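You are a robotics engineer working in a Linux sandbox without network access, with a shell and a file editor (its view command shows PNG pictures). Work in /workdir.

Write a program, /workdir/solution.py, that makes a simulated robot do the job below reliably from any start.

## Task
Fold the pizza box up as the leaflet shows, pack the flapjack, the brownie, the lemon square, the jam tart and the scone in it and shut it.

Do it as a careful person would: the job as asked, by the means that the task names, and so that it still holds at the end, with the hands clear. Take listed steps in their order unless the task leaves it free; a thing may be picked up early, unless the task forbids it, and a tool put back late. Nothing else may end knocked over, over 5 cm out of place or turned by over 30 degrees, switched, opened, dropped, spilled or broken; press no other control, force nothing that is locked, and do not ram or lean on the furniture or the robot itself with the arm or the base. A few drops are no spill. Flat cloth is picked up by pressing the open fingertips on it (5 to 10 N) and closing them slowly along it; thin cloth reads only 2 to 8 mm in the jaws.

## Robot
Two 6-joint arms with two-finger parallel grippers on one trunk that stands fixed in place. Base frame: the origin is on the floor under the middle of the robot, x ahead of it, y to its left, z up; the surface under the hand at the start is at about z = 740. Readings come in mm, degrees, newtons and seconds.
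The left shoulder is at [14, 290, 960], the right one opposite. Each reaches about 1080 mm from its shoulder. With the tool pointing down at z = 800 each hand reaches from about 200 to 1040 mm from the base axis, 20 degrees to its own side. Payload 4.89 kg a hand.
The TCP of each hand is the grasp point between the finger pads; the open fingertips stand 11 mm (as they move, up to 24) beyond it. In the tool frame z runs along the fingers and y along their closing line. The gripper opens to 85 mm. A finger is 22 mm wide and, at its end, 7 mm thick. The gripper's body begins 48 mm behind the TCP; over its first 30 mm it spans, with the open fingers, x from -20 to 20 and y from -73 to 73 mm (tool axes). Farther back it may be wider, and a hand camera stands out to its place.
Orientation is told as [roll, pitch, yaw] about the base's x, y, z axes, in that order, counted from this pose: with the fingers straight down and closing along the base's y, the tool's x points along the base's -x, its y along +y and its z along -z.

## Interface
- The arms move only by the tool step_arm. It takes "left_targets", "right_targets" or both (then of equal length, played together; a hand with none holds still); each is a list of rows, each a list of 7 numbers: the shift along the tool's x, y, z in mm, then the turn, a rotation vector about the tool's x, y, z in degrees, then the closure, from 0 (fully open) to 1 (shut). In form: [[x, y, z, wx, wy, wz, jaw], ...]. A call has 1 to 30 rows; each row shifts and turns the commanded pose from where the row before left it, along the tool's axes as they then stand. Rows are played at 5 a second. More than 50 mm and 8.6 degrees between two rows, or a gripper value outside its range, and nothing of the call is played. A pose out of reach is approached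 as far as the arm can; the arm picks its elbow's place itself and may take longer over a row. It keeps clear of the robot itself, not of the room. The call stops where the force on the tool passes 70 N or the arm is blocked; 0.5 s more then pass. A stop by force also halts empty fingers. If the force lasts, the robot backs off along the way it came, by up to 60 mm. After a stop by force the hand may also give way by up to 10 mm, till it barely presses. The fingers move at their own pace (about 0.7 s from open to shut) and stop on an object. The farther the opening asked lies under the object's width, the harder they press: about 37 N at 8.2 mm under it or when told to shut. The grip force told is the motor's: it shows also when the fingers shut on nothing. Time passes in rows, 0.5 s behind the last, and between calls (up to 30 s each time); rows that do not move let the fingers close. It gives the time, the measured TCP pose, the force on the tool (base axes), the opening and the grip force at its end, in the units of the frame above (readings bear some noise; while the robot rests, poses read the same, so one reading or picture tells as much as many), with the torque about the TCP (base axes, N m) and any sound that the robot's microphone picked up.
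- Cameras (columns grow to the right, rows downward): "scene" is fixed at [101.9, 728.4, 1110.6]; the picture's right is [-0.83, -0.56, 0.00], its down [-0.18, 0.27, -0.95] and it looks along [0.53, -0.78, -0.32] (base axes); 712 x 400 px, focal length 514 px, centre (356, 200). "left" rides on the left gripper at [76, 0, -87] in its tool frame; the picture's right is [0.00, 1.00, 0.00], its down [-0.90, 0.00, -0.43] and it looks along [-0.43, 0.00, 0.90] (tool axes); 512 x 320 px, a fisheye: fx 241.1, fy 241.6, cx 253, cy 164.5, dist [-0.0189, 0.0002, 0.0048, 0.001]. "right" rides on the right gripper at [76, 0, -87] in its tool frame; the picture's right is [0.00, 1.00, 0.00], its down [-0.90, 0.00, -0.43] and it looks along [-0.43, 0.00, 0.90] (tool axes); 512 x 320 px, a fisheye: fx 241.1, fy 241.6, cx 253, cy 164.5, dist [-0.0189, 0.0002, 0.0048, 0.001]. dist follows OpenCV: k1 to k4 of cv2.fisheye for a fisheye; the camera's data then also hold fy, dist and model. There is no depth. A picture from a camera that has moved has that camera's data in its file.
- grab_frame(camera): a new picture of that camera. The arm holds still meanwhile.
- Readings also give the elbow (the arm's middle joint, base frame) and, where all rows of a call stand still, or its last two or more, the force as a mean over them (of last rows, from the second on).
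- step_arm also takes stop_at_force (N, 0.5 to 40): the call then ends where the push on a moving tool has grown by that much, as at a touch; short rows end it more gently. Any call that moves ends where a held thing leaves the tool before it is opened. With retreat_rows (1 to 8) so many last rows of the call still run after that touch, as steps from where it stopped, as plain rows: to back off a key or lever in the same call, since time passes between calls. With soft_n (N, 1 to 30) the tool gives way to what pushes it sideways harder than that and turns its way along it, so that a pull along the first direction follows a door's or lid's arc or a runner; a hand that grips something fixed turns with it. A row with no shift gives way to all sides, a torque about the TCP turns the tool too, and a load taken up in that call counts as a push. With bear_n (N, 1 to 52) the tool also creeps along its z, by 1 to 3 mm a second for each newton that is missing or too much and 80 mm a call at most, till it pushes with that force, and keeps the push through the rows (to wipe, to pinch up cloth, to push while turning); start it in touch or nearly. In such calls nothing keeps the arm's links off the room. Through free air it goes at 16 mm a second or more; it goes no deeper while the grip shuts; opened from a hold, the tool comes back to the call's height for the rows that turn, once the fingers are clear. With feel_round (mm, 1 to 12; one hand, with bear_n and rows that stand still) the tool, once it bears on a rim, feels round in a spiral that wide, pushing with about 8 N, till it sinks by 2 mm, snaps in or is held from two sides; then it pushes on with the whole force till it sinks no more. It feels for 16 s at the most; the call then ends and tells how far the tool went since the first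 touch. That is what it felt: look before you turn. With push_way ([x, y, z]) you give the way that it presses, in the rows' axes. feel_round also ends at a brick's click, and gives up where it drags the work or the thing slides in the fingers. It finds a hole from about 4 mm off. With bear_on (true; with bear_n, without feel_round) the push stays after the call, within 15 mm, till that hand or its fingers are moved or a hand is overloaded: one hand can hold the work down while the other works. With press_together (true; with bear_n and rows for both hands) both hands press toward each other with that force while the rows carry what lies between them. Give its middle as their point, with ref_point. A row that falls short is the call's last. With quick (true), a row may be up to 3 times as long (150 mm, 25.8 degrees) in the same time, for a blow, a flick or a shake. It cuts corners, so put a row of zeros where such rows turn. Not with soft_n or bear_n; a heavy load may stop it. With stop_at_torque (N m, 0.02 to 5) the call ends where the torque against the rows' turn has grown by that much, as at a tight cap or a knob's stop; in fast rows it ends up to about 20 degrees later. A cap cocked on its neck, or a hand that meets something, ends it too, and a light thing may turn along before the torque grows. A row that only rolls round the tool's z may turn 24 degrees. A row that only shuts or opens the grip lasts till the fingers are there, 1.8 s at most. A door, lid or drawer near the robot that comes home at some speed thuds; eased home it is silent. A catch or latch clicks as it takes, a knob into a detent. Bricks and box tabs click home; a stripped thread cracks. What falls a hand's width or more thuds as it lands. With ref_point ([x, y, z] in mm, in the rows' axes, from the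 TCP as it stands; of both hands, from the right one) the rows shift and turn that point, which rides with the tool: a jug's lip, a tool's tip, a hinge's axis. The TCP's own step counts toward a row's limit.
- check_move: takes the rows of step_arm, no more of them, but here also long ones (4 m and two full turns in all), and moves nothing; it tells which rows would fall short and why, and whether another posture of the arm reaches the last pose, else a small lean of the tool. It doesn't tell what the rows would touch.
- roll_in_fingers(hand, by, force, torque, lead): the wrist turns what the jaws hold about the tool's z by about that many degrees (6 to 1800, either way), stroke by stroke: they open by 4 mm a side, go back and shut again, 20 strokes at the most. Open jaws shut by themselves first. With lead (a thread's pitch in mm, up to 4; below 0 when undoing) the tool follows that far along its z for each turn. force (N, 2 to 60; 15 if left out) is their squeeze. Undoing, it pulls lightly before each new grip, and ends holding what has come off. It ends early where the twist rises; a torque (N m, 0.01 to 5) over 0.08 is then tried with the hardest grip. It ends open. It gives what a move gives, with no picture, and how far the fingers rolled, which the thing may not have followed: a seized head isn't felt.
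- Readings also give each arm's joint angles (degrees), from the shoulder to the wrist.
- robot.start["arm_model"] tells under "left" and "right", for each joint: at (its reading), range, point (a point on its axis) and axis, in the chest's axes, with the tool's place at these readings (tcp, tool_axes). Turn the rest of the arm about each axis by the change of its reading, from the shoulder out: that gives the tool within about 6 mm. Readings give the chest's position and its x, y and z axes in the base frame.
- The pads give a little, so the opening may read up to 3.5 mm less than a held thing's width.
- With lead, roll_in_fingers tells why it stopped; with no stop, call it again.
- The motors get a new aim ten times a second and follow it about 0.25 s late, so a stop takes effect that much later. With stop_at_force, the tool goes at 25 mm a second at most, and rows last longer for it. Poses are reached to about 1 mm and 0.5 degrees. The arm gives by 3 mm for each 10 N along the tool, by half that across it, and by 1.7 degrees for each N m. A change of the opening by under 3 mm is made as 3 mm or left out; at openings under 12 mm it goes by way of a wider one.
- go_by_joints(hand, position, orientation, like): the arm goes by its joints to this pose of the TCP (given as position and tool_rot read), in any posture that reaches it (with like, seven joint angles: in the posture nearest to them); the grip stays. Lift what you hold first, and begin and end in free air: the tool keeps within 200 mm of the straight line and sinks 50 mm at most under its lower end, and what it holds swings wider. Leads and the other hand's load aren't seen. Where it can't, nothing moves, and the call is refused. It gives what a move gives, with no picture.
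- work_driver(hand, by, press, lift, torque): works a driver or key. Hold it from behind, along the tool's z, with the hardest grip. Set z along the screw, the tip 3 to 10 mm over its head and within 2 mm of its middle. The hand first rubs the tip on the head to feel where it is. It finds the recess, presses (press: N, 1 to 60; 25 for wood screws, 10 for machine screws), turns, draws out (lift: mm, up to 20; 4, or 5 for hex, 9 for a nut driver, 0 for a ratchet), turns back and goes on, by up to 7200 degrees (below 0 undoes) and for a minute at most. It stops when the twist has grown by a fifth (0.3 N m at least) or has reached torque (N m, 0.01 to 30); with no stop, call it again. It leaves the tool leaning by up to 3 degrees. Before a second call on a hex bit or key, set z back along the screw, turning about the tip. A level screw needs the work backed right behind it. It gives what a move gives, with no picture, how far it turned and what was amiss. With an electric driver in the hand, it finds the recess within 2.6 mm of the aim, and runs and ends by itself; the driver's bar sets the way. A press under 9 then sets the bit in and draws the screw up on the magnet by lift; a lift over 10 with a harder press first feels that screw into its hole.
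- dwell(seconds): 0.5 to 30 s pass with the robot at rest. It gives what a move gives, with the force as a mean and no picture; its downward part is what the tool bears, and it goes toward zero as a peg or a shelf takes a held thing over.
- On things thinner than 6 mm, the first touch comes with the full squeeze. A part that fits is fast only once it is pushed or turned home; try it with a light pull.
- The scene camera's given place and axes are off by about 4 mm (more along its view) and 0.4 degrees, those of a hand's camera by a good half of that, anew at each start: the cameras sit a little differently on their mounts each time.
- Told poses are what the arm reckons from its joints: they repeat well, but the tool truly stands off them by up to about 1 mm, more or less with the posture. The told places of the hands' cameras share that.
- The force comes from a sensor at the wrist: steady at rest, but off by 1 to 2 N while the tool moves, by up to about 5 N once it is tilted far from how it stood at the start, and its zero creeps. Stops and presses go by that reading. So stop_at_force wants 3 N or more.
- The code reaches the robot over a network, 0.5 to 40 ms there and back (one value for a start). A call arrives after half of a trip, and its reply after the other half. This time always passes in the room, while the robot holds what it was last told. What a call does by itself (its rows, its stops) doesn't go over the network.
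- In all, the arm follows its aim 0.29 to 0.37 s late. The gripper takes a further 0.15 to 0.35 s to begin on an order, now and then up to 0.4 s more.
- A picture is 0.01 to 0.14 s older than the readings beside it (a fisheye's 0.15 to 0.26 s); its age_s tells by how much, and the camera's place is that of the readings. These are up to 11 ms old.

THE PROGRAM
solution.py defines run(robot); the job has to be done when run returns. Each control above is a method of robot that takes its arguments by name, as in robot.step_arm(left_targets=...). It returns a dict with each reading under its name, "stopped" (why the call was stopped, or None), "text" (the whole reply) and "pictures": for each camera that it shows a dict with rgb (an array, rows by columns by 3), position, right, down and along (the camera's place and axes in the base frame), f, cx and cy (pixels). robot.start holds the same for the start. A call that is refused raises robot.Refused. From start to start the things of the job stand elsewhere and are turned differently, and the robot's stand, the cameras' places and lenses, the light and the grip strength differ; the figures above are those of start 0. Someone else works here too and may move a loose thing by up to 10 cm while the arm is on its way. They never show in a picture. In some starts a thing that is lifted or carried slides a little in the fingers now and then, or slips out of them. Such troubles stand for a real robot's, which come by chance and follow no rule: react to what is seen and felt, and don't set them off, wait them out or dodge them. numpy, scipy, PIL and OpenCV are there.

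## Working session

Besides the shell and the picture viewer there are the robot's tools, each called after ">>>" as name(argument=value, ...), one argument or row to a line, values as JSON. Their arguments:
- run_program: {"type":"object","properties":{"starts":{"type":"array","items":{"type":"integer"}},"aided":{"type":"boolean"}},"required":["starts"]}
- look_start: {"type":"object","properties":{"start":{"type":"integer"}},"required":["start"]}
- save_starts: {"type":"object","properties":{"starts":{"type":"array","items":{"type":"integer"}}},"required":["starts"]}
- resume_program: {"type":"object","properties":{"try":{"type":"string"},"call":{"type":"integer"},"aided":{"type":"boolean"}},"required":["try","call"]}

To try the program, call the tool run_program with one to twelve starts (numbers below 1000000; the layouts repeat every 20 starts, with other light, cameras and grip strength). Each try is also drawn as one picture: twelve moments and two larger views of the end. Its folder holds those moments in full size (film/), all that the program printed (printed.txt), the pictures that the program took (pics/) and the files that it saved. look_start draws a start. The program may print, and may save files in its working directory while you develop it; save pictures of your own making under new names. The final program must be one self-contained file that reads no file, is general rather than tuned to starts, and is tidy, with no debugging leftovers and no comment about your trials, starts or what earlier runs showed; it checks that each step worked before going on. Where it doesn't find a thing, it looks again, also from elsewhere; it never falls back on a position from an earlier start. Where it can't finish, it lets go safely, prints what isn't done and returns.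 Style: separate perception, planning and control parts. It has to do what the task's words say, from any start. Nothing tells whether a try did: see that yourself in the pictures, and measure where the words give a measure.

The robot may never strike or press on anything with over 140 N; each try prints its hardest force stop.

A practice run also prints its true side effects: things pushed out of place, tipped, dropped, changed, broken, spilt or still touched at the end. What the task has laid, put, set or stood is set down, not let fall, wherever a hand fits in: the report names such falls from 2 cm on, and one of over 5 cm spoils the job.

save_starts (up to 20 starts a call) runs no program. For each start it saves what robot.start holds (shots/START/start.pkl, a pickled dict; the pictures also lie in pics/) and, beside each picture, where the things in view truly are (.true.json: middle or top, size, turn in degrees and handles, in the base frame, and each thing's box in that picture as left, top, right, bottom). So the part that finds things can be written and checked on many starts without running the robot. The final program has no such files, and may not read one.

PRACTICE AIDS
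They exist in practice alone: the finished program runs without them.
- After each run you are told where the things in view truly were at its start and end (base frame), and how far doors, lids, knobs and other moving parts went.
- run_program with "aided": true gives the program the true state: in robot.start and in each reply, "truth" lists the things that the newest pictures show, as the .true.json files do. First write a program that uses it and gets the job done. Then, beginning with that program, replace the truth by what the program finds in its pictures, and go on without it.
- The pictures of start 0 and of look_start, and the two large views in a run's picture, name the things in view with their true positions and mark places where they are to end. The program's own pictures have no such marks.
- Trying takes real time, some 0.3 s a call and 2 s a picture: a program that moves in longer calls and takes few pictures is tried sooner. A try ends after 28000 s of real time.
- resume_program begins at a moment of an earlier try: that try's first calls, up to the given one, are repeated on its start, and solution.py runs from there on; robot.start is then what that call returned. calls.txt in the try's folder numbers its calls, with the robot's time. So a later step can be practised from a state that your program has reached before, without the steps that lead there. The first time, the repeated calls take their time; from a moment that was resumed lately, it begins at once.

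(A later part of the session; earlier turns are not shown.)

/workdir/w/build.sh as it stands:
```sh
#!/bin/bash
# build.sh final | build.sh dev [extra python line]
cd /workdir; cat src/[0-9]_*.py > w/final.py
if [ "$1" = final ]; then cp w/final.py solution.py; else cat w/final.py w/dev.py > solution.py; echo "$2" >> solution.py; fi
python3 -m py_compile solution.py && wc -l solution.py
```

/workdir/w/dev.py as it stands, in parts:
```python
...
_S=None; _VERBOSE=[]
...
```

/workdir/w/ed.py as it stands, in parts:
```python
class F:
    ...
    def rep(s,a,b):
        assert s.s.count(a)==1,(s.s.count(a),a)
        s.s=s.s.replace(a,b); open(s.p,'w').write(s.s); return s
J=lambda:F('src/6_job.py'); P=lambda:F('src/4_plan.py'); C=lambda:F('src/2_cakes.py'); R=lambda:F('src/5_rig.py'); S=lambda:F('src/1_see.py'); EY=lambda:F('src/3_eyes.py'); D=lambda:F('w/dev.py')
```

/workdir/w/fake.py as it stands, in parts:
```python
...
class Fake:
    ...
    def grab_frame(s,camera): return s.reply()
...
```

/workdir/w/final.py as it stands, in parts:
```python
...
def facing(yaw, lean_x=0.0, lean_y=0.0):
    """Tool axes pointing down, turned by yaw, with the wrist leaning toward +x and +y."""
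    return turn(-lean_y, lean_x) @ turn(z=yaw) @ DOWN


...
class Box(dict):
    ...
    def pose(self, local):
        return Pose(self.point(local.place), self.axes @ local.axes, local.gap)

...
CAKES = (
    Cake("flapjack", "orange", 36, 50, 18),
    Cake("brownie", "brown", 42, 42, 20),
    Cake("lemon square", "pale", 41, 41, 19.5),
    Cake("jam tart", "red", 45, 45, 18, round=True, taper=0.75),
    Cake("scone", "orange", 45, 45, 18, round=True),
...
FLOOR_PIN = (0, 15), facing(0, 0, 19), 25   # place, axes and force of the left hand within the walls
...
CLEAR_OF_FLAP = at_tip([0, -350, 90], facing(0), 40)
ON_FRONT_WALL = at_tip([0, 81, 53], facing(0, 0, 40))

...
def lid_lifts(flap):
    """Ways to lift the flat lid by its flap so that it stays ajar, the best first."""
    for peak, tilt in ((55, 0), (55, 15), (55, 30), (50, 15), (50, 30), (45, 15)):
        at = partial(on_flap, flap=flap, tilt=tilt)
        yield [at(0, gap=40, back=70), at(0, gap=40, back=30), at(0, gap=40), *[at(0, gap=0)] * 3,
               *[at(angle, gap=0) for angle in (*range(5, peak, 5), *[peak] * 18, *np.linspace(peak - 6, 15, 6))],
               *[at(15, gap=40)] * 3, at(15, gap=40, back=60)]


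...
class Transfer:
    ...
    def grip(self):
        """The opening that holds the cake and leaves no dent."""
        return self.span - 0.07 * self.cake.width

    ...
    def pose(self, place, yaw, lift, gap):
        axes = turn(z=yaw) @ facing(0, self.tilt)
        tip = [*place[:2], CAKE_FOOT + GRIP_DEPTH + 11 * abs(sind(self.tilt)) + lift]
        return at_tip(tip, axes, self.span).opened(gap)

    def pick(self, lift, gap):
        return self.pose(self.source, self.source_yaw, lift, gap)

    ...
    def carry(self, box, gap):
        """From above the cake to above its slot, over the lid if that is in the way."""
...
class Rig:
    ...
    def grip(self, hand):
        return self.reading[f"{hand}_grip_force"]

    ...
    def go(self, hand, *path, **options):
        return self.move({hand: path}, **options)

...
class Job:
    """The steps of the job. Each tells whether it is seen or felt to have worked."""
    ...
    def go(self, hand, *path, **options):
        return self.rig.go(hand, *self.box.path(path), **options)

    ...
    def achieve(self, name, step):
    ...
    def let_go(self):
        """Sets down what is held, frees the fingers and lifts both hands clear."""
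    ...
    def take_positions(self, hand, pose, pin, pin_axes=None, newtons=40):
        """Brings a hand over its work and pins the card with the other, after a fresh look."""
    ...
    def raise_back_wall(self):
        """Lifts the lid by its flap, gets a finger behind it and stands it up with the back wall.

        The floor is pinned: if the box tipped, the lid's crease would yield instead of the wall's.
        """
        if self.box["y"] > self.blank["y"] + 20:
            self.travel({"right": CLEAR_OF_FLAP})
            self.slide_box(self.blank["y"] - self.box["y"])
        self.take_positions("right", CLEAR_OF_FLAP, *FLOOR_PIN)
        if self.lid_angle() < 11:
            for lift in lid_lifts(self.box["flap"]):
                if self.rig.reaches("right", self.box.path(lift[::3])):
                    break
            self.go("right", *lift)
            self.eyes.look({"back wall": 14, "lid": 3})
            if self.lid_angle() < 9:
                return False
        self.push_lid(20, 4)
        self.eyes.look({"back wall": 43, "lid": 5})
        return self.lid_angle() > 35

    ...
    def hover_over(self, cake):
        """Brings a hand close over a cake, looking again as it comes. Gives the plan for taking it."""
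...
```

```bash
cd /workdir/w; python3 - <<'E'
from ed import *
P().rep('''ON_FRONT_WALL = at_tip''','''LID_PIN = (0, 5), facing(90, 0, 38), 25     # as FLOOR_PIN, but leaning out of the right wrist's way
ON_FRONT_WALL = at_tip''')
P().rep("for peak, tilt in ((55, 0), (55, 15), (55, 30), (50, 15), (50, 30), (45, 15)):","for peak, tilt in ((50, 0), (50, 15), (50, 30), (45, 15)):")
J().rep('self.take_positions("right", CLEAR_OF_FLAP, *FLOOR_PIN)','self.take_positions("right", CLEAR_OF_FLAP, *LID_PIN)')
E
cat ed.py; sed -n '/pack the jam/,$p' ../runs/071_start106/printed.txt | cut -c1-220 | head -40; sed -n '412,440p' ../runs/071_start106/calls.txt | cut -c1-200
```

```text
class F:
    def __init__(s,p): s.p='/workdir/'+p; s.s=open(s.p).read()
    def rep(s,a,b):
        assert s.s.count(a)==1,(s.s.count(a),a)
        s.s=s.s.replace(a,b); open(s.p,'w').write(s.s); return s
J=lambda:F('src/6_job.py'); P=lambda:F('src/4_plan.py'); C=lambda:F('src/2_cakes.py'); R=lambda:F('src/5_rig.py'); S=lambda:F('src/1_see.py'); EY=lambda:F('src/3_eyes.py'); D=lambda:F('w/dev.py')
== pack the jam tart [393, 0.70 == pack the scone [414, 0.64    NOTE 427 heard: thud row 15 (right hand): left; 
  C 429 scone r14 None
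Could not pack the scone at this go: what was held has slipped out.
  C 431 scone r14 None
  C 477 scone r240 [-0.7 12.2] 0.62
 0.65   L 498 e[12.  36.1  6.9] L 34/25 tilt
== see that all cakes lie in the box [502, 0.66   L 574 e[27.  46.8 11. ] NBE 90/99 NWg 44/37 tilt
  C 578 scone r25 None
Could not see that all cakes lie in the box at this go.
  C 586 brown r70 [ -7.9 -14.1] 0.56
  C 629 brown r240 [ -7.7 -14.4] 0.64
  C 675 brown r240 [ -8.1 -14.8] 0.63
 0.72    NOTE 688 row 9 (right hand): the force on the tool changed by as much as was asked; the commanded pose now lies on the
Could not see that all cakes lie in the box at this go: the fingers met something beside the jam tart.
  C 699 brown r70 [ -8.3 -14.9] 0.56
  C 742 brown r240 [-9.7  0.8] 0.50
 0.71    NOTE 758 row 8 (right hand): the force on the tool changed by as much as was asked; the commanded pose now lies on the
Could not see that all cakes lie in the box at this go: the fingers met something beside the jam tart.
  C 769 brown r70 [ -8.  -16.1] 0.57
  C 812 brown r240 [-9.7 -0.4] 0.52
 0.71    NOTE 828 row 9 (right hand): the force on the tool changed by as much as was asked; the commanded pose now lies on the
Could not see that all cakes lie in the box at this go: the fingers met something beside the jam tart.
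Not done: see that all cakes lie in the box; tuck the wings in; press the lid shut
END 832 1046s X=555 Y=358 Y=-18 FW=89 WT=83 IW=96 BW=39 L=25 F=98 FS=89 FFE=90 FBE=94 FWg=37 NS=90 NFE=90 NBE=96 NWg=37
  cakes [23. 11. 12.] [64. 41. 13.] [-11.  51.  13.] [ 62. -21.  12.] [-46. -60.  13.]
  pose err mean [-0.9  3.   0.3] sd [4.3 7.7 1.8]
412 549.7 s step_arm
413 550.7 s dwell
414 550.7 s grab_frame
415 550.9 s check_move
416 554.9 s step_arm
417 555.9 s dwell
418 555.9 s grab_frame
419 556.8 s step_arm
420 557.8 s dwell
421 557.8 s grab_frame
422 558.7 s step_arm
423 561.8 s step_arm
424 563.2 s step_arm
425 564.7 s step_arm
426 566.1 s step_arm
427 569.7 s step_arm
428 570.7 s dwell
429 570.7 s grab_frame
430 571.7 s dwell
431 571.7 s grab_frame
432 573.4 s step_arm
433 574.3 s step_arm
434 575.1 s step_arm
435 576.4 s step_arm
436 579.2 s step_arm
437 580.2 s dwell
438 580.3 s grab_frame
439 581.8 s step_arm
440 582.8 s dwell
```

```bash
cd /workdir/w; cat res.py x2.py; grep -l "thud" ../runs/*/printed.txt; grep -h -B1 -A2 "thud" ../runs/06[4-9]*/printed.txt ../runs/07*/printed.txt | cut -c1-200; grep -c "left; " ../runs/06[6-9]*/printed.txt ../runs/07[01]*/printed.txt
```

```text
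"""res.py RUN STEP [exp.py] : builds a dev solution that resumes at a step"""
import sys,pickle,glob,re,subprocess,numpy as np
d=glob.glob('/workdir/runs/%s*'%sys.argv[1])[0]; rec=pickle.load(open(d+'/rec.pkl','rb'))
m=[m for m in re.finditer(r'== (.*) \[(\d+),',open(d+'/printed.txt').read()) if sys.argv[2] in m[1]][0]; import os; n=int(os.environ.get("N",m[2]))
r=[r for r in rec if r['kind']=='look' and r['n']>n][0]; st=pickle.load(open('/workdir/shots/14/start.pkl','rb'))
f=lambda o:{k:f(v) for k,v in o.items()} if isinstance(o,dict) else o.tolist() if hasattr(o,'tolist') else o
R=dict(blank=f(rec[0]['pre']['box']),tag=m[1],n=n,pre=f(r['pre']),cams=f(r['cams']),arm={h:{'point':st['arm_model'][h]['point'][:1]} for h in('left','right')},chest=st['chest position'])
subprocess.run(['/workdir/w/build.sh','dev','_RESUME=%r\n'%R+(open('/workdir/w/'+sys.argv[3]).read() if sys.argv[3:] else '')])
print('resume',d.split('/')[-1],'call',n,m[1])
_g0=grips
def grips(cake,seen):
    a=list(_g0(cake,seen)); return [g for g in a if g[1]] or a
def _fresh(cams=('scene','left','right')):
    f={}
    for c in cams:
        for t in _S.grab_frame(camera=c).get('truth') or []: f[t['name'].replace('pizza box ','')]=t
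    return f
def _bl(tag):
    f=_fresh(); print('   ',tag,*['%s %.1f'%(k,f[k]['now']) for k in ('back wall','lid') if k in f],end='')
_go0=Rig.go
def _go(self,hand,*path,**k):
    r=_go0(self,hand,*path,**k)
    if _J.carrying:
        c=_J.carrying.cake; f=_fresh([hand]); p=self.pose(hand)
        print('     %d z%.0f g%.1f/%.1f'%(_S.n,p.tip[2]-TABLE,p.gap,self.grip(hand)),c.name in f and (np.array(f[c.name]['centre'])-p.tip)@p.axes,c.name in f and f[c.name].get('tilt'))
    elif 'push the' in _S.tag: _bl('go')
    return r
Rig.go=_go
_tv0=Rig.travel
def _tv(self,*a,**k):
    _tv0(self,*a,**k)
    if 'push the' in _S.tag or 'flapjack' in _S.tag: _bl('tr')
Rig.travel=_tv
_i0=Job.__init__
def _i(self,r):
    global _J; _i0(self,r); _J=self
Job.__init__=_i
_STOP='see that'
../runs/062_start104/printed.txt
../runs/071_start106/printed.txt
== push the box to where both hands can work on it [310,== pack the flapjack [322, 0.70 == pack the brownie [350, 0.80 == pack the lemon square [371, 0.67    NOTE 382 row 1 (right hand): left; 
== pack the jam tart [393, 0.70 == pack the scone [414, 0.64    NOTE 427 heard: thud row 15 (right hand): left; 
  C 429 scone r14 None
Could not pack the scone at this go: what was held has slipped out.
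../runs/066_start101/printed.txt:0
../runs/066_start114/printed.txt:0
../runs/066_start118/printed.txt:0
../runs/067_start114/printed.txt:0
../runs/068_start100/printed.txt:0
../runs/068_start103/printed.txt:0
../runs/068_start104/printed.txt:0
../runs/068_start109/printed.txt:0
../runs/068_start110/printed.txt:0
../runs/068_start117/printed.txt:0
../runs/069_start103/printed.txt:0
../runs/070_start102/printed.txt:0
../runs/070_start103/printed.txt:3
../runs/070_start105/printed.txt:1
../runs/070_start110/printed.txt:2
../runs/070_start112/printed.txt:1
../runs/070_start116/printed.txt:2
../runs/071_start102/printed.txt:6
../runs/071_start105/printed.txt:1
../runs/071_start106/printed.txt:2
../runs/071_start107/printed.txt:2
../runs/071_start121/printed.txt:1
../runs/071_start137/printed.txt:2
```

```bash
cd /workdir/w; grep -h "left; " ../runs/070*/printed.txt ../runs/071*/printed.txt | cut -c1-250; sed -n '/pack the flapjack/,/tuck/p' ../runs/071_start102/printed.txt | cut -c1-220;  sed -n '/pack the flapjack/,/tuck/p' ../runs/062_start104/printed.txt | cut -c1-220 | head -30; grep -n "scone" -A12 ../shots/6/pics/*right*.true.json | tr -d '\n ' | cut -c1-600
```

```text
== roll the front wall over and latch it [135,   NOTE 142 row 7 (left hand): left; 
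 0.69    NOTE 332 row 9 (right hand): left; 
== pack the brownie [336, 0.72 == pack the lemon square [357, 0.64 == pack the jam tart [378, 0.70 == pack the scone [399, 0.66    NOTE 417 row 9 (right hand): left; 
== roll the front wall over and latch it [135,   NOTE 142 row 10 (left hand): left; 
== push the box to where both hands can work on it [293,== pack the flapjack [293, 0.63 == pack the brownie [321, 0.73 == pack the lemon square [342,== pack the jam tart [386, 0.69    NOTE 397 row 1 (right hand): left; 
== pack the scone [408, 0.62    NOTE 419 row 1 (right hand): left; 
 0.69 == pack the brownie [330, 0.78    NOTE 341 row 1 (right hand): left; 
== roll the front wall over and latch it [135,   NOTE 150 row 10 (left hand): left; 
 0.60    NOTE 540 row 1 (right hand): left; 
== roll the front wall over and latch it [159,   NOTE 166 row 9 (left hand): left; 
== push the box to where both hands can work on it [335,== pack the flapjack [347, 0.69    NOTE 365 row 1 (right hand): left; 
== pack the brownie [376, 0.76    NOTE 394 row 8 (right hand): left; 
== pack the lemon square [398, 0.59    NOTE 428 row 2 (right hand): left; 
== pack the jam tart [438, 0.72 == pack the scone [459, 0.65    NOTE 471 row 3 (right hand): left; 
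 0.64    NOTE 495 row 1 (right hand): left; 
== roll the front wall over and latch it [135,   NOTE 142 row 11 (left hand): left; 
== push the box to where both hands can work on it [310,== pack the flapjack [322, 0.70 == pack the brownie [350, 0.80 == pack the lemon square [371, 0.67    NOTE 382 row 1 (right hand): left; 
== pack the jam tart [393, 0.70 == pack the scone [414, 0.64    NOTE 427 heard: thud row 15 (right hand): left; 
ALARM 0.26  0.71 == pack the brownie [343, 0.79 == pack the lemon square [364, 0.62    NOTE 375 row 1 (right hand): left; 
   NOTE 385 row 9 (right hand): left; 
== roll the front wall over and latch it [135,   NOTE 142 row 9 (left hand): left; 
== roll the front wall over and latch it [135,   NOTE 142 row 11 (left hand): left; 
== push the box to where both hands can work on it [304,== pack the flapjack [304, 0.71 == pack the brownie [332, 0.76 == pack the lemon square [353, 0.62 == pack the jam tart [374, 0.71 == pack the scone [395, 0.62    NOTE 406 row 1 (right hand): le
== push the box to where both hands can work on it [335,== pack the flapjack [347, 0.69    NOTE 365 row 1 (right hand): left; 
== pack the brownie [376, 0.76    NOTE 394 row 8 (right hand): left; 
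== pack the lemon square [398, 0.59    NOTE 428 row 2 (right hand): left; 
== pack the jam tart [438, 0.72 == pack the scone [459, 0.65    NOTE 471 row 3 (right hand): left; 
  C 473 scone r14 None
Could not pack the scone at this go: what was held has slipped out.
  C 475 scone r14 None
 0.64    NOTE 495 row 1 (right hand): left; 
== see that all cakes lie in the box [506,== tuck the wings in [514,  L 518  BW 36/40 L 27/25 FWg 37/38 NBE 90/99 NWg 43/38 
== pack the flapjack [306, 399s]
  C 310 flapj r240 None
  C 318 flapj r20 [1.4 0.5] 0.64
   NOTE 321 ['stopped in row 4 (right hand): the held thing left the tool; ']
  C 328 flapj r25 [3.1 2. ] 0.48
== pack the brownie [328, 430s]
  C 332 brown r20 [0.8 1.1] 0.69
  C 341 brown r25 None
== pack the lemon square [341, 454s]
  C 345 lemon r20 [1.2 2.1] 0.67
  C 354 lemon r25 [1.  2.3] 0.66
== pack the jam tart [354, 478s]
  C 358 jam t r20 [1.4 1.9] 0.65
  C 367 jam t r25 [0.7 1.8] 0.72
== pack the scone [367, 502s]
  C 371 scone r20 [0.2 2.1] 0.59
   NOTE 376 ['heard: thud', 'stopped in row 7 (right hand): the held thing left the tool; ']
  C 378 scone r14 None
Could not pack the scone at this go: what was held has slipped out.
  C 380 scone r14 None
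  C 387 flapj r240 None
  C 387 brown r240 None
  C 387 lemon r240 None
  C 387 jam t r240 None
  C 387 scone r240 None
  C 391 flapj r240 None
  C 391 brown r240 None
  C 391 lemon r240 None
  C 391 jam t r240 None
  C 395 scone r20 [2.4 1.5] 0.59
1:{"time_s":0.0,"things":[{"name":"pizzabox","centre":[495.0,300.0,741.0],"size":[173.0,183.0,3.0],"yaw":180.0,"tilt":0,"foot_top_z":[740.0,743.0],"box":[439,76,504,154]},{"name":"flapjack","centre":[578.0,-310.0,753.0],"size":[36.0,50.0,18.0],"yaw":-178.0,"tilt":0,"foot_top_z":[744.0,762.0],"box":[216,136,245,157]},{"name":"pizzaboxinside","top":[495.0,298.0,743.0],"size":[146.0,146.0],"yaw":180.0},{"name":"brownie","centre":[517.0,-274.0,754.0],"size":[42.0,42.0,20.0],"yaw":-172.0,"tilt":0,"foot_top_z":[744.0,764.0],"box":[237,100,263,128]},{"name":"lemonsquare","centre":[557.0,-217.0,754.0]
```

```bash
cd /workdir/w; ls ../runs | tail -32 | tr '\n' ' '; cut -c1-260 ../runs/064*/printed.txt | head -50; cut -c1-260 ../runs/065*/printed.txt | head -50; cut -c1-200 ../runs/073*/printed.txt | sed -n '/pack the flap/,$p' | head -70
```

```text
060_start114 061_start114 062_start101 062_start104 063_start101 064_start104 065_start104 066_start101 066_start114 066_start118 067_start114 068_start100 068_start103 068_start104 068_start109 068_start110 068_start117 069_start103 070_start102 070_start103 070_start105 070_start110 070_start112 070_start116 071_start102 071_start105 071_start106 071_start107 071_start121 071_start137 072_start105 073_start105 == pack the flapjack [307, 400s]
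     308 l F[ 0.   0.3 -0.5] g85.1/0.1 FW=89 WT=94 IW=86 F=97 FS=90 FFE=90 NS=90 NFE=90
     309 r F[-0.7  1.1  0.6] g84.9/0.0 
  C 311 flapj r240 None
     312 l F[ 0.   0.3 -0.3] g85.1/0.0 
     313 r F[-0.6  1.4  0.5] g84.9/0.1 FWg=38
   CHECK every row is in reach
     317 r F[0.1 0.6 0.4] g48.8/0.0 FBE=88
  C 319 flapj r20 [1.4 0.9] 0.64
     320 r F[0.3 1.  0.3] g48.8/0.0 
     321 r F[0.4 1.1 0.5] g48.8/0.0 
   NOTE 322 ['stopped in row 1 (right hand): the held thing left the tool; ']
     322 r F[0.3 0.8 0.1] g31.3/0.1 
     323 r F[0.4 0.6 0.5] g31.5/2.2 
      323 r [ 138. -640.    7.] g32 F[0. 1. 0.] 
     324 r F[0.7 0.7 0.5] g31.3/1.0 
      324 r [ 138. -640.    7.] g31 F[1. 1. 1.] 
     325 r F[0.6 0.7 0.5] g31.3/0.9 
      325 r [ 138. -640.    7.] g31 F[1. 1. 0.] 
     326 r F[0.6 0.8 0.6] g31.3/0.9 
      326 r [ 138. -640.    7.] g31 F[1. 1. 0.] 
     327 r F[ 0.2  0.5 -0.4] g31.3/1.2 
     328 r F[ 0.   0.8 -0.1] g31.3/0.8 NBE=86
     329 r F[0.2 0.7 0.5] g31.3/1.0 
      329 r [-0. -0. 52.] g31 F[0. 1. 0.] 
     330 r F[0.  0.9 0.3] g31.3/0.5 
      330 r [-0. -0. 31.] g31 F[0. 1. 0.] 
     331 r F[0.3 0.8 0. ] g31.3/0.8 
      331 r [-0. -0. 22.] g31 F[0. 1. 0.] 
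     332 r F[0.3 0.5 0.3] g31.3/1.3 
      332 r [-0. -0. 15.] g31 F[0. 0. 0.] 
     333 r F[0.7 0.3 0.3] g31.3/1.0 
      333 r [-0. -0. 10.] g31 F[1. 0. 0.] 
     334 r F[0.3 0.8 0.2] g31.3/0.5 
      334 r [-0.  0.  7.] g31 F[0. 1. 0.] 
     335 r F[0.1 0.5 1.6] g31.3/1.1 
      335 r [-0.  0.  6.] g31 F[0. 0. 2.] 
     336 r F[0.3 0.6 1.4] g31.3/1.6 
      336 r [-0.  0.  6.] g31 F[0. 1. 2.] 
     337 r F[0.3 0.6 0.6] g42.3/0.0 
      337 r [-0.  0.  7.] g42 F[0. 1. 1.] 
     338 r F[0.  0.8 0.9] g42.3/0.0 
      338 r [-0.  0.  7.] g42 F[0. 1. 1.] 
     339 r F[0.4 0.8 0.8] g42.3/0.0 
      339 r [-0.  0.  7.] g42 F[0. 1. 1.] 
     340 r F[0.4 1.1 0.2] g42.3/0.0 
      340 r [-0. -0. 28.] g42 F[0. 1. 0.] 
     341 r F[ 0.3  1.  -0.2] g42.3/0.0 
      341 r [-0. -0. 78.] g42 F[ 0.  1. -0.] 
  C 343 flapj r25 [-2.3  1.4] 0.50
== pack the flapjack [307, 400s]
  C 311 flapj r240 None
   CHECK every row is in reach
  C 319 flapj r20 [1.1 0.5] 0.66
flapjack 36.0>36.1:0.4/0.2 35.0>35.6:0.5/0.7 34.5>34.7:0.9/1.3 34.0>34.0:1.5/1.0 33.5>33.1:1.9/1.9 33.0>33.1:2.0/2.3
{'name': 'flapjack', 'centre': [580.0, -479.0, 753.0], 'size': [36.0, 50.0, 18.0], 'yaw': -178.0, 'tilt': 0, 'foot_top_z': [744.0, 762.0]}
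== pack the brownie [341, 440s]
  C 345 brown r20 [0.5 1.1] 0.68
   NOTE 364 ['stopped in row 1 (right hand): the held thing left the tool; ']
brownie 42.0>42.1:1.0/0.6 41.0>41.2:0.6/0.8 40.0>38.9:2.3/2.1 39.0>39.6:1.7/2.1 38.0>38.4:2.9/3.0 37.0>37.5:1.4/1.6 36.0>36.8:2.1/3.0
{'name': 'brownie', 'centre': [518.0, -441.0, 754.0], 'size': [42.0, 42.0, 20.0], 'yaw': -172.0, 'tilt': 0, 'foot_top_z': [744.0, 764.0]}
== pack the lemon square [371, 478s]
  C 375 lemon r20 [1.7 2.5] 0.73
   NOTE 391 ['stopped in row 1 (right hand): the held thing left the tool; ']
lemon square 41.0>41.6:0.6/0.9 40.0>40.0:1.1/0.8 39.0>38.9:1.9/2.5 38.0>38.9:1.9/2.4 37.0>37.5:1.5/1.4 36.0>36.3:2.8/2.5 35.0>35.2:4.1/4.1
{'name': 'lemon square', 'centre': [560.0, -383.0, 754.0], 'size': [40.0, 42.0, 20.0], 'yaw': -167.0, 'tilt': 0, 'foot_top_z': [744.0, 763.0]}
== pack the jam tart [401, 514s]
  C 405 jam t r20 [-0.3  1.9] 0.65
jam tart 45.0>45.3:0.4/0.9 44.0>44.4:0.4/0.6 43.0>42.3:1.5/1.9 42.0>42.1:2.9/2.5 41.0>41.2:3.4/3.6 40.0>41.2:3.1/3.0 39.0>40.5:4.0/3.6
{'name': 'jam tart', 'centre': [500.0, -346.0, 753.0], 'size': [46.0, 46.0, 19.0], 'yaw': -161.0, 'tilt': 0, 'foot_top_z': [744.0, 763.0]}
== pack the scone [430, 549s]
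  C 434 scone r20 [0.7 2.1] 0.61
   NOTE 450 ['stopped in row 1 (right hand): the held thing left the tool; ']
   NOTE 457 ['stopped in row 1 (right hand): the held thing left the tool; ']
scone 45.0>44.9:0.1/0.0 44.0>43.9:1.6/1.1 43.0>43.7:1.2/1.1 42.0>41.6:1.7/1.2 41.0>41.6:2.3/1.1 40.0>39.1:3.5/3.8 39.0>39.6:2.1/2.2
{'name': 'scone', 'centre': [542.0, -289.0, 754.0], 'size': [45.0, 45.0, 20.0], 'yaw': -153.0, 'tilt': 0, 'foot_top_z': [744.0, 764.0]}
== see that all cakes lie in the box [461, 586s]
END 461 586s X=408 Y=154 Y=3 FW=89 WT=94 IW=0 BW=45 L=28 F=97 FS=90 FFE=0 FBE=88 FWg=38 NS=90 NFE=0 NBE=86 NWg=38
  cakes [ 139. -641.   13.] [  79. -600.   14.] [ 124. -544.   14.] [  66. -504.   13.] [ 111. -449.   14.]
== push the box to where both hands can work on it [377,    tr back wall 42.8 lid 26.1    go back wall 42.8 lid 26.1    go back wall 39.8    go== pack the flapjack [401,    tr back wall 39.8 lid 24.5 
     433 z6 g47.6/0.9 [ 1.9 -0.5 -6.6] 0
     435 z7 g53.6/0.1 [ 1.9 -0.5 -5.6] 0
   NOTE 436 row 1 (right hand): left; 
     438 z6 g46.8/1.6 [ 1.9 -0.5 -7. ] 0
     440 z21 g46.8/0.9 [ 1.9 -0.6 -7.4] 0
     442 z86 g46.8/1.6 [ 2.1 -0.5 -6.8] 0
     448 z5 g46.8/1.7 [ 1.4 -0.7 -7.1] 0
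== pack the brownie [451, 0.73      462 z7 g45.6/0.0 [ 2.  -0.7 -7.1] 0
     464 z6 g39.3/1.3 [ 2.5  0.  -7.7] 0
     466 z20 g39.3/1.3 [ 2.5  0.1 -7.8] 0
     468 z87 g39.3/1.4 [ 1.8 -0.1 -7.3] 0
     474 z5 g39.3/1.7 [ 2.3  0.  -7.8] 0
== pack the lemon square [477, 0.70      488 z8 g45.2/0.0 [ 2.9 -0.5 -6.2] 0
     490 z7 g38.0/2.2 [ 2.9 -0.5 -6.8] 0
     492 z21 g38.0/2.5 [ 3.  -0.7 -6.2] 0
     494 z85 g38.0/2.4 [ 3.2 -0.4 -6.8] 0
     500 z5 g38.0/3.0 [ 2.6 -0.  -8.3] 0
== pack the jam tart [503, 0.72      514 z8 g49.1/0.0 [-0.3 -0.2 -5.4] 0
   NOTE 515 row 1 (right hand): left; 
     517 z7 g42.0/1.3 [-0.3 -0.2 -7.4] 0
     519 z20 g42.0/0.7 [-0.4 -0.3 -6.8] 0
     521 z87 g42.0/1.3 [-0.9 -0.3 -6.5] 0
     527 z5 g42.0/0.9 [-0.7 -0.3 -6.9] 0
== pack the scone [530, 0.63      541 z8 g48.8/0.1 [ 1.2  0.2 -6.3] 0
     543 z7 g41.6/1.9 [ 1.3 -0.8 -7.1] 0
     545 z21 g41.6/1.2 [ 1.4 -0.8 -7.3] 0
     547 z88 g41.6/1.0 [ 0.8 -0.5 -7.1] 0
     553 z6 g41.6/1.6 [ 1.5 -0.5 -8. ] 0
== see that all cakes lie in the box [556,END 556 660s X=516 Y=200 Y=4 FW=90 WT=77 IW=102 BW=40 L=24 F=98 FS=89 FFE=90 FBE=96 FWg=39 NS=89 NFE=90 NBE=96 NWg=39
  cakes [-2. -2. 12.] [45. 31. 13.] [-50.  31.  13.] [ 47. -33.  12.] [-48. -34.  13.]
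  pose err mean [-0.8  1.   0.1] sd [0.4 0.6 0.4]
```

```bash
cd /workdir/w; cat > x3.py <<'E'
def _fresh(cams):
    f={}
    for c in cams:
        for t in _S.grab_frame(camera=c).get('truth') or []: f[t['name']]=t
    return f
def _run(self):
    self.achieve('find',self.find_blank); rig=self.rig
    for ci,sq in _PLAN:
        cake=CAKES[ci]; self.cakes.pop(cake,None)
        try:
            t=self.hover_over(cake); h=t.hand; g=t.span-sq
            rig.go(h,t.pick(0,t.wide),step=6); rig.go(h,*[t.pick(0,t.span+4)]*2); rig.go(h,t.pick(0,g)); self.carrying=t
            def show(tag):
                f=_fresh([h]).get(cake.name); p=rig.pose(h)
                print('  ',tag,_S.n,'g%.1f/%.1f'%(p.gap,rig.grip(h)),f and (np.array(f['centre'])-p.tip)@p.axes,f and f.get('tilt'),end='')
            print('\n',cake.name,sq); show('grip')
            rig.go(h,t.pick(14,g),step=4,still_holds=self.holds_cake); show('lift')
            way=[t.pick(35,g),*t.carry(self.box,g)]
            for i in range(4):
                rig.go(h,*way,still_holds=self.holds_cake); rig.go(h,*way[::-1],still_holds=self.holds_cake); show('b')
            rig.go(h,t.pick(0,g),step=8); self.carrying=None; rig.go(h,*[t.pick(0,t.wide)]*3,t.pick(70,t.wide))
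        except Trouble as e:
            print('TROUBLE',e); self.let_go()
Job.run=_run
_PLAN=[(4,3.15),(4,3.15),(3,3.15),(4,5.5)]
E
./build.sh dev "$(cat x3.py)"
```

```text
1753 solution.py
```

>>> run_program(
  starts=[106,102],
  aided=true,
)

```text
start 106: the program ran to its end; ended at 276 s after 223 calls; force stops 0; side effects: bake scone was dropped, not set down; scone was let fall 9 cm into its place; picture: runs/074_start106/film.png
truly, at the start (base frame, mm): pizza box middle [495.0, 300.0, 741.0], turned -180.0 degrees; flapjack middle [578.0, -310.0, 753.0], turned -178.0 degrees; pizza box inside top [495.0, 298.0, 743.0], turned -180.0 degrees; brownie middle [517.0, -274.0, 754.0], turned -172.0 degrees; lemon square middle [558.0, -216.0, 754.0], turned -166.0 degrees; jam tart middle [497.0, -180.0, 753.0], turned -160.0 degrees; scone middle [537.0, -122.0, 754.0], turned -154.0 degrees; cake tray middle [532.0, -222.0, 746.0], turned 12.0 degrees; pizza box left back ear middle [605.0, 185.0, 741.0], turned to 0.0 degrees (shut 90.0, open 0.0); pizza box back wall middle [495.0, 184.0, 741.0], turned to -0.0 degrees (shut 90.0, open 0.0); box leaflet middle [805.0, 187.0, 873.0], turned -95.0 degrees; pizza box left lid wing middle [596.0, 70.0, 741.0], turned to 0.0 degrees (shut 90.0, open 0.0); pizza box left side middle [606.0, 300.0, 741.0], turned to 0.0 degrees (shut 90.0, open 0.0); pizza box lid middle [495.0, 74.0, 741.0], turned to 0.0 degrees (shut 90.0, open 0.0); pizza box right back ear middle [384.0, 185.0, 741.0], turned to 0.0 degrees (shut 90.0, open 0.0); pizza box right lid wing middle [394.0, 70.0, 741.0], turned to 0.0 degrees (shut 90.0, open 0.0)
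truly, at the end (base frame, mm): pizza box middle [495.0, 300.0, 741.0], turned 180.0 degrees; flapjack middle [578.0, -310.0, 753.0], turned -178.0 degrees; pizza box inside top [495.0, 299.0, 743.0], turned 180.0 degrees; brownie middle [517.0, -274.0, 754.0], turned -172.0 degrees; lemon square middle [558.0, -216.0, 754.0], turned -166.0 degrees; jam tart middle [495.0, -180.0, 753.0], turned -154.0 degrees; scone middle [453.0, 257.0, 753.0], turned -150.0 degrees; pizza box right side middle [384.0, 301.0, 742.0], turned to 0.0 degrees (shut 90.0, open 0.0); pizza box back wall middle [495.0, 185.0, 742.0], turned to 0.1 degrees (shut 90.0, open 0.0); pizza box right back ear middle [384.0, 185.0, 742.0], turned to 0.2 degrees (shut 90.0, open 0.0); pizza box left side middle [606.0, 300.0, 742.0], turned to 0.0 degrees (shut 90.0, open 0.0); pizza box front wall middle [495.0, 416.0, 742.0], turned to 0.0 degrees (shut 90.0, open 0.0); pizza box left back ear middle [605.0, 185.0, 742.0], turned to 0.2 degrees (shut 90.0, open 0.0); pizza box right front ear middle [385.0, 418.0, 742.0], turned to 0.0 degrees (shut 90.0, open 0.0); pizza box lid middle [495.0, 74.0, 742.0], turned to -0.1 degrees (shut 90.0, open 0.0); pizza box wall top middle [495.0, 444.0, 742.0], turned to -0.0 degrees (shut 90.0, open 0.0)
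truly, parts that move: pizza box left back ear turns from 90 (shut) to 0 (open) degrees: 0 at the start, 0 to 0.2 on the way, 0.2 at the end; pizza box back wall turns from 90 (shut) to 0 (open) degrees: -0 at the start, -0 to 0.1 on the way, 0.1 at the end; pizza box left lid wing turns from 90 (shut) to 0 (open) degrees: 0 at the start, 0 to 0 on the way, 0 at the end; pizza box left side turns from 90 (shut) to 0 (open) degrees: 0 at the start, 0 to 0 on the way, 0 at the end; pizza box lid turns from 90 (shut) to 0 (open) degrees: 0 at the start, -0.2 to 0 on the way, -0.1 at the end; pizza box right back ear turns from 90 (shut) to 0 (open) degrees: 0 at the start, 0 to 0.2 on the way, 0.2 at the end; pizza box right lid wing turns from 90 (shut) to 0 (open) degrees: 0 at the start, 0 to 0 on the way, 0 at the end; pizza box front wall turns from 90 (shut) to 0 (open) degrees: -0 at the start, -0 to -0 on the way, 0 at the end
== find [0, 0.65 
 scone 3.15
   grip 37 g41.2/2.1 [ 0.   0.1 -7.3] 0   lift 39 g41.2/2.5 [-0.1 -0.7 -7.8] 0   b 42 g41.2/1.7 [-0.9 -0.5 -7.9] 0   NOTE 43 heard: thud row 11 (right hand): left; 
  C 45 scone r14 None
TROUBLE what was held has slipped out
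  C 47 scone r14 None
  C 65 jam t r240 [-12.6   0.3] 0.56
  C 68 jam t r240 [-9.2 -0.1] 0.64
 0.58 
 scone 3.15
   grip 99 g41.6/1.6 [-1.1  0.  -5.7] 0   lift 101 g41.6/1.5 [ 0.  -0.8 -5.7] 0   b 104 g41.6/1.1 [-1.1 -0.1 -6. ] 0   b 107 g41.6/1.8 [-0.4 -0.8 -5.8] 0   b 110 g41.2/1.6 [-1.2 -0.1 -3.4] 0   NOTE 112 heard: thud row 4 (right hand): left; 
  C 114 scone r14 None
TROUBLE what was held has slipped out
  C 116 scone r14 None
 0.69 
 jam tart 3.15
   grip 136 g42.2/2.1 [-2.2 -1.  -6.5] 0   lift 138 g41.9/2.2 [-1.3 -0.6 -6.6] 0   b 141 g41.9/1.5 [-1.6 -0.5 -5.1] 2   b 144 g41.9/1.6 [-1.7 -0.7 -5. ] 2   b 147 g41.9/0.9 [-0.9 -1.5 -2.1] 8   b 150 g41.9/1.4 [-1.  -1.5 -2.3] 8   NOTE 151 row 5 (right hand): left; 
  C 168 jam t r240 [-10.2   0.7] 0.59
  C 171 jam t r240 [-9.2  0.3] 0.63
  C 178 brown r240 [-3.5 10.7] 0.69
 0.58 
 scone 5.5
   grip 207 g40.3/2.9 [-1.7 -0.6 -5.6] 0   lift 209 g40.3/2.8 [-2.  -0.4 -5.8] 0   b 212 g40.3/2.1 [-1.9 -0.6 -5.8] 0   b 215 g40.3/2.2 [-2.1 -0.8 -5.2] 0   b 218 g40.3/2.3 [-2.2 -0.2 -6. ] 0   b 221 g40.3/2.2 [-1.8 -0.5 -6. ] 0END 223 276s X=495 Y=300 Y=0 FW=0 WT=-0 IW=-0 BW=0 L=-0 F=0 FS=0 FFE=0 FBE=0 FWg=0 NS=0 NFE=0 NBE=0 NWg=0
  cakes [  83. -610.   13.] [  22. -574.   14.] [  63. -516.   14.] [   0. -480.   13.] [-42. -43.  13.]

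start 102: the program ran to its end; ended at 251 s after 153 calls; force stops 0; side effects: none; picture: runs/074_start102/film.png
truly, at the start (base frame, mm): pizza box middle [495.0, 300.0, 741.0], turned -180.0 degrees; flapjack middle [538.0, -203.0, 753.0], turned -120.0 degrees; pizza box inside top [495.0, 298.0, 743.0], turned -180.0 degrees; brownie middle [475.0, -235.0, 754.0], turned -114.0 degrees; lemon square middle [448.0, -169.0, 754.0], turned -108.0 degrees; jam tart middle [385.0, -201.0, 753.0], turned -102.0 degrees; scone middle [358.0, -136.0, 754.0], turned -96.0 degrees; pizza box left side middle [606.0, 300.0, 741.0], turned to 0.0 degrees (shut 90.0, open 0.0); box leaflet middle [804.0, 209.0, 873.0], turned -98.0 degrees; pizza box left front ear middle [605.0, 417.0, 741.0], turned to -0.0 degrees (shut 90.0, open 0.0); pizza box left back ear middle [605.0, 185.0, 741.0], turned to 0.0 degrees (shut 90.0, open 0.0); pizza box front wall middle [495.0, 416.0, 741.0], turned to -0.0 degrees (shut 90.0, open 0.0); pizza box wall top middle [495.0, 443.0, 741.0], turned to -0.0 degrees (shut 90.0, open 0.0); pizza box back wall middle [495.0, 184.0, 741.0], turned to -0.0 degrees (shut 90.0, open 0.0); pizza box inner wall middle [495.0, 470.0, 741.0], turned to 0.0 degrees (shut 90.0, open 0.0); pizza box left lid wing middle [596.0, 70.0, 741.0], turned to 0.0 degrees (shut 90.0, open 0.0)
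truly, at the end (base frame, mm): pizza box middle [495.0, 300.0, 741.0], turned -180.0 degrees; flapjack middle [538.0, -203.0, 753.0], turned -120.0 degrees; pizza box inside top [495.0, 298.0, 743.0], turned -180.0 degrees; brownie middle [475.0, -235.0, 754.0], turned -114.0 degrees; lemon square middle [448.0, -169.0, 754.0], turned -108.0 degrees; jam tart middle [385.0, -203.0, 753.0], turned -102.0 degrees; scone middle [358.0, -138.0, 754.0], turned -96.0 degrees; cake tray middle [439.0, -194.0, 746.0], turned 70.0 degrees; pizza box lid flap middle [495.0, -32.0, 741.0], turned to 0.0 degrees (shut 90.0, open 0.0); pizza box right lid wing middle [394.0, 70.0, 741.0], turned to 0.0 degrees (shut 90.0, open 0.0); pizza box inner wall middle [495.0, 470.0, 741.0], turned to 0.0 degrees (shut 90.0, open 0.0); pizza box lid middle [495.0, 74.0, 741.0], turned to 0.0 degrees (shut 90.0, open 0.0); pizza box wall top middle [495.0, 443.0, 741.0], turned to -0.0 degrees (shut 90.0, open 0.0); pizza box front wall middle [495.0, 416.0, 741.0], turned to -0.0 degrees (shut 90.0, open 0.0); pizza box left front ear middle [605.0, 417.0, 741.0], turned to -0.0 degrees (shut 90.0, open 0.0); pizza box right front ear middle [384.0, 417.0, 741.0], turned to -0.0 degrees (shut 90.0, open 0.0)
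truly, parts that move: pizza box left side turns from 90 (shut) to 0 (open) degrees: 0 at the start, 0 to 0 on the way, 0 at the end; pizza box left front ear turns from 90 (shut) to 0 (open) degrees: -0 at the start, -0 to -0 on the way, -0 at the end; pizza box left back ear turns from 90 (shut) to 0 (open) degrees: 0 at the start, 0 to 0 on the way, 0 at the end; pizza box front wall turns from 90 (shut) to 0 (open) degrees: -0 at the start, -0 to -0 on the way, -0 at the end; pizza box wall top turns from 90 (shut) to 0 (open) degrees: -0 at the start, -0 to -0 on the way, -0 at the end; pizza box back wall turns from 90 (shut) to 0 (open) degrees: -0 at the start, -0 to -0 on the way, -0 at the end; pizza box inner wall turns from 90 (shut) to 0 (open) degrees: 0 at the start, 0 to 0 on the way, 0 at the end; pizza box left lid wing turns from 90 (shut) to 0 (open) degrees: 0 at the start, 0 to 0 on the way, 0 at the end
== find [0, 0.63    NOTE 36 row 1 (right hand): left; 

 scone 3.15
   grip 38 g41.9/0.9 [-0.9  0.  -7.1] 0   lift 40 g41.9/1.4 [-0.8 -0.5 -7.7] 0   b 43 g41.9/1.3 [-1.1  0.1 -7.1] 0   b 46 g41.9/1.6 [-1.1 -0.4 -7.6] 0   b 49 g41.9/1.1 [-0.9  0.  -7. ] 0   b 52 g41.9/1.0 [-0.9  0.3 -7.1] 0 0.62 
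 scone 3.15
   grip 71 g42.5/0.7 [-1.5 -0.6 -7.3] 0   lift 73 g42.5/0.4 [-1.9  0.7 -7.9] 0   b 76 g42.5/1.2 [-1.4  0.  -7.2] 0   b 79 g42.5/0.8 [-2.3 -0.5 -7.6] 0   b 82 g42.5/0.1 [-1.6  0.  -7.2] 0   b 85 g42.5/0.5 [-1.6  0.2 -7.3] 0 0.71 
 jam tart 3.15
   grip 104 g42.8/1.4 [-2.5 -0.3 -6. ] 0   lift 106 g42.8/1.8 [-2.6 -0.4 -6.6] 0   b 109 g42.8/1.1 [-2.   0.2 -6.8] 0   b 112 g42.8/1.6 [-2.4  0.3 -6.3] 0   b 115 g42.8/1.1 [-2.4  0.1 -6.2] 0   b 118 g42.8/1.6 [-2.2 -0.5 -6.3] 0 0.62 
 scone 5.5
   grip 137 g40.3/2.2 [-1.5  0.2 -7.6] 0   lift 139 g40.3/2.1 [-0.9  0.1 -7.7] 0   b 142 g40.3/2.2 [-1.5 -0.2 -7.5] 0   b 145 g40.3/1.8 [-1.3 -0.5 -7.9] 0   b 148 g40.3/2.3 [-0.9 -0.2 -7.9] 0   b 151 g40.3/2.5 [-1.3 -0.3 -7.6] 0END 153 251s X=495 Y=300 Y=0 FW=-0 WT=-0 IW=0 BW=-0 L=0 F=0 FS=0 FFE=-0 FBE=0 FWg=0 NS=0 NFE=-0 NBE=0 NWg=0
  cakes [  43. -503.   13.] [ -20. -535.   14.] [ -47. -469.   14.] [-110. -503.   13.] [-137. -438.   14.]
```

```bash
cd /workdir/w; sed -i 's/^_PLAN=.*/_PLAN=[(4,5.5),(0,3.5),(1,5),(2,5),(3,5),(4,5.5)]/; s/range(4):/range(5):/' x3.py; sed -i "s/print('  ',tag,_S.n,'g%.1f\/%.1f'%(p.gap,rig.grip(h)),f and (np.array(f\['centre'\])-p.tip)@p.axes,f and f.get('tilt'),end='')/print(' ','g%.1f\/%.1f'%(p.gap,rig.grip(h)),f and ((np.array(f['centre'])-p.tip)@p.axes)[::2],f and f.get('tilt') or '',end='')/" x3.py; ./build.sh dev "$(cat x3.py)"
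```

```text
1753 solution.py
```

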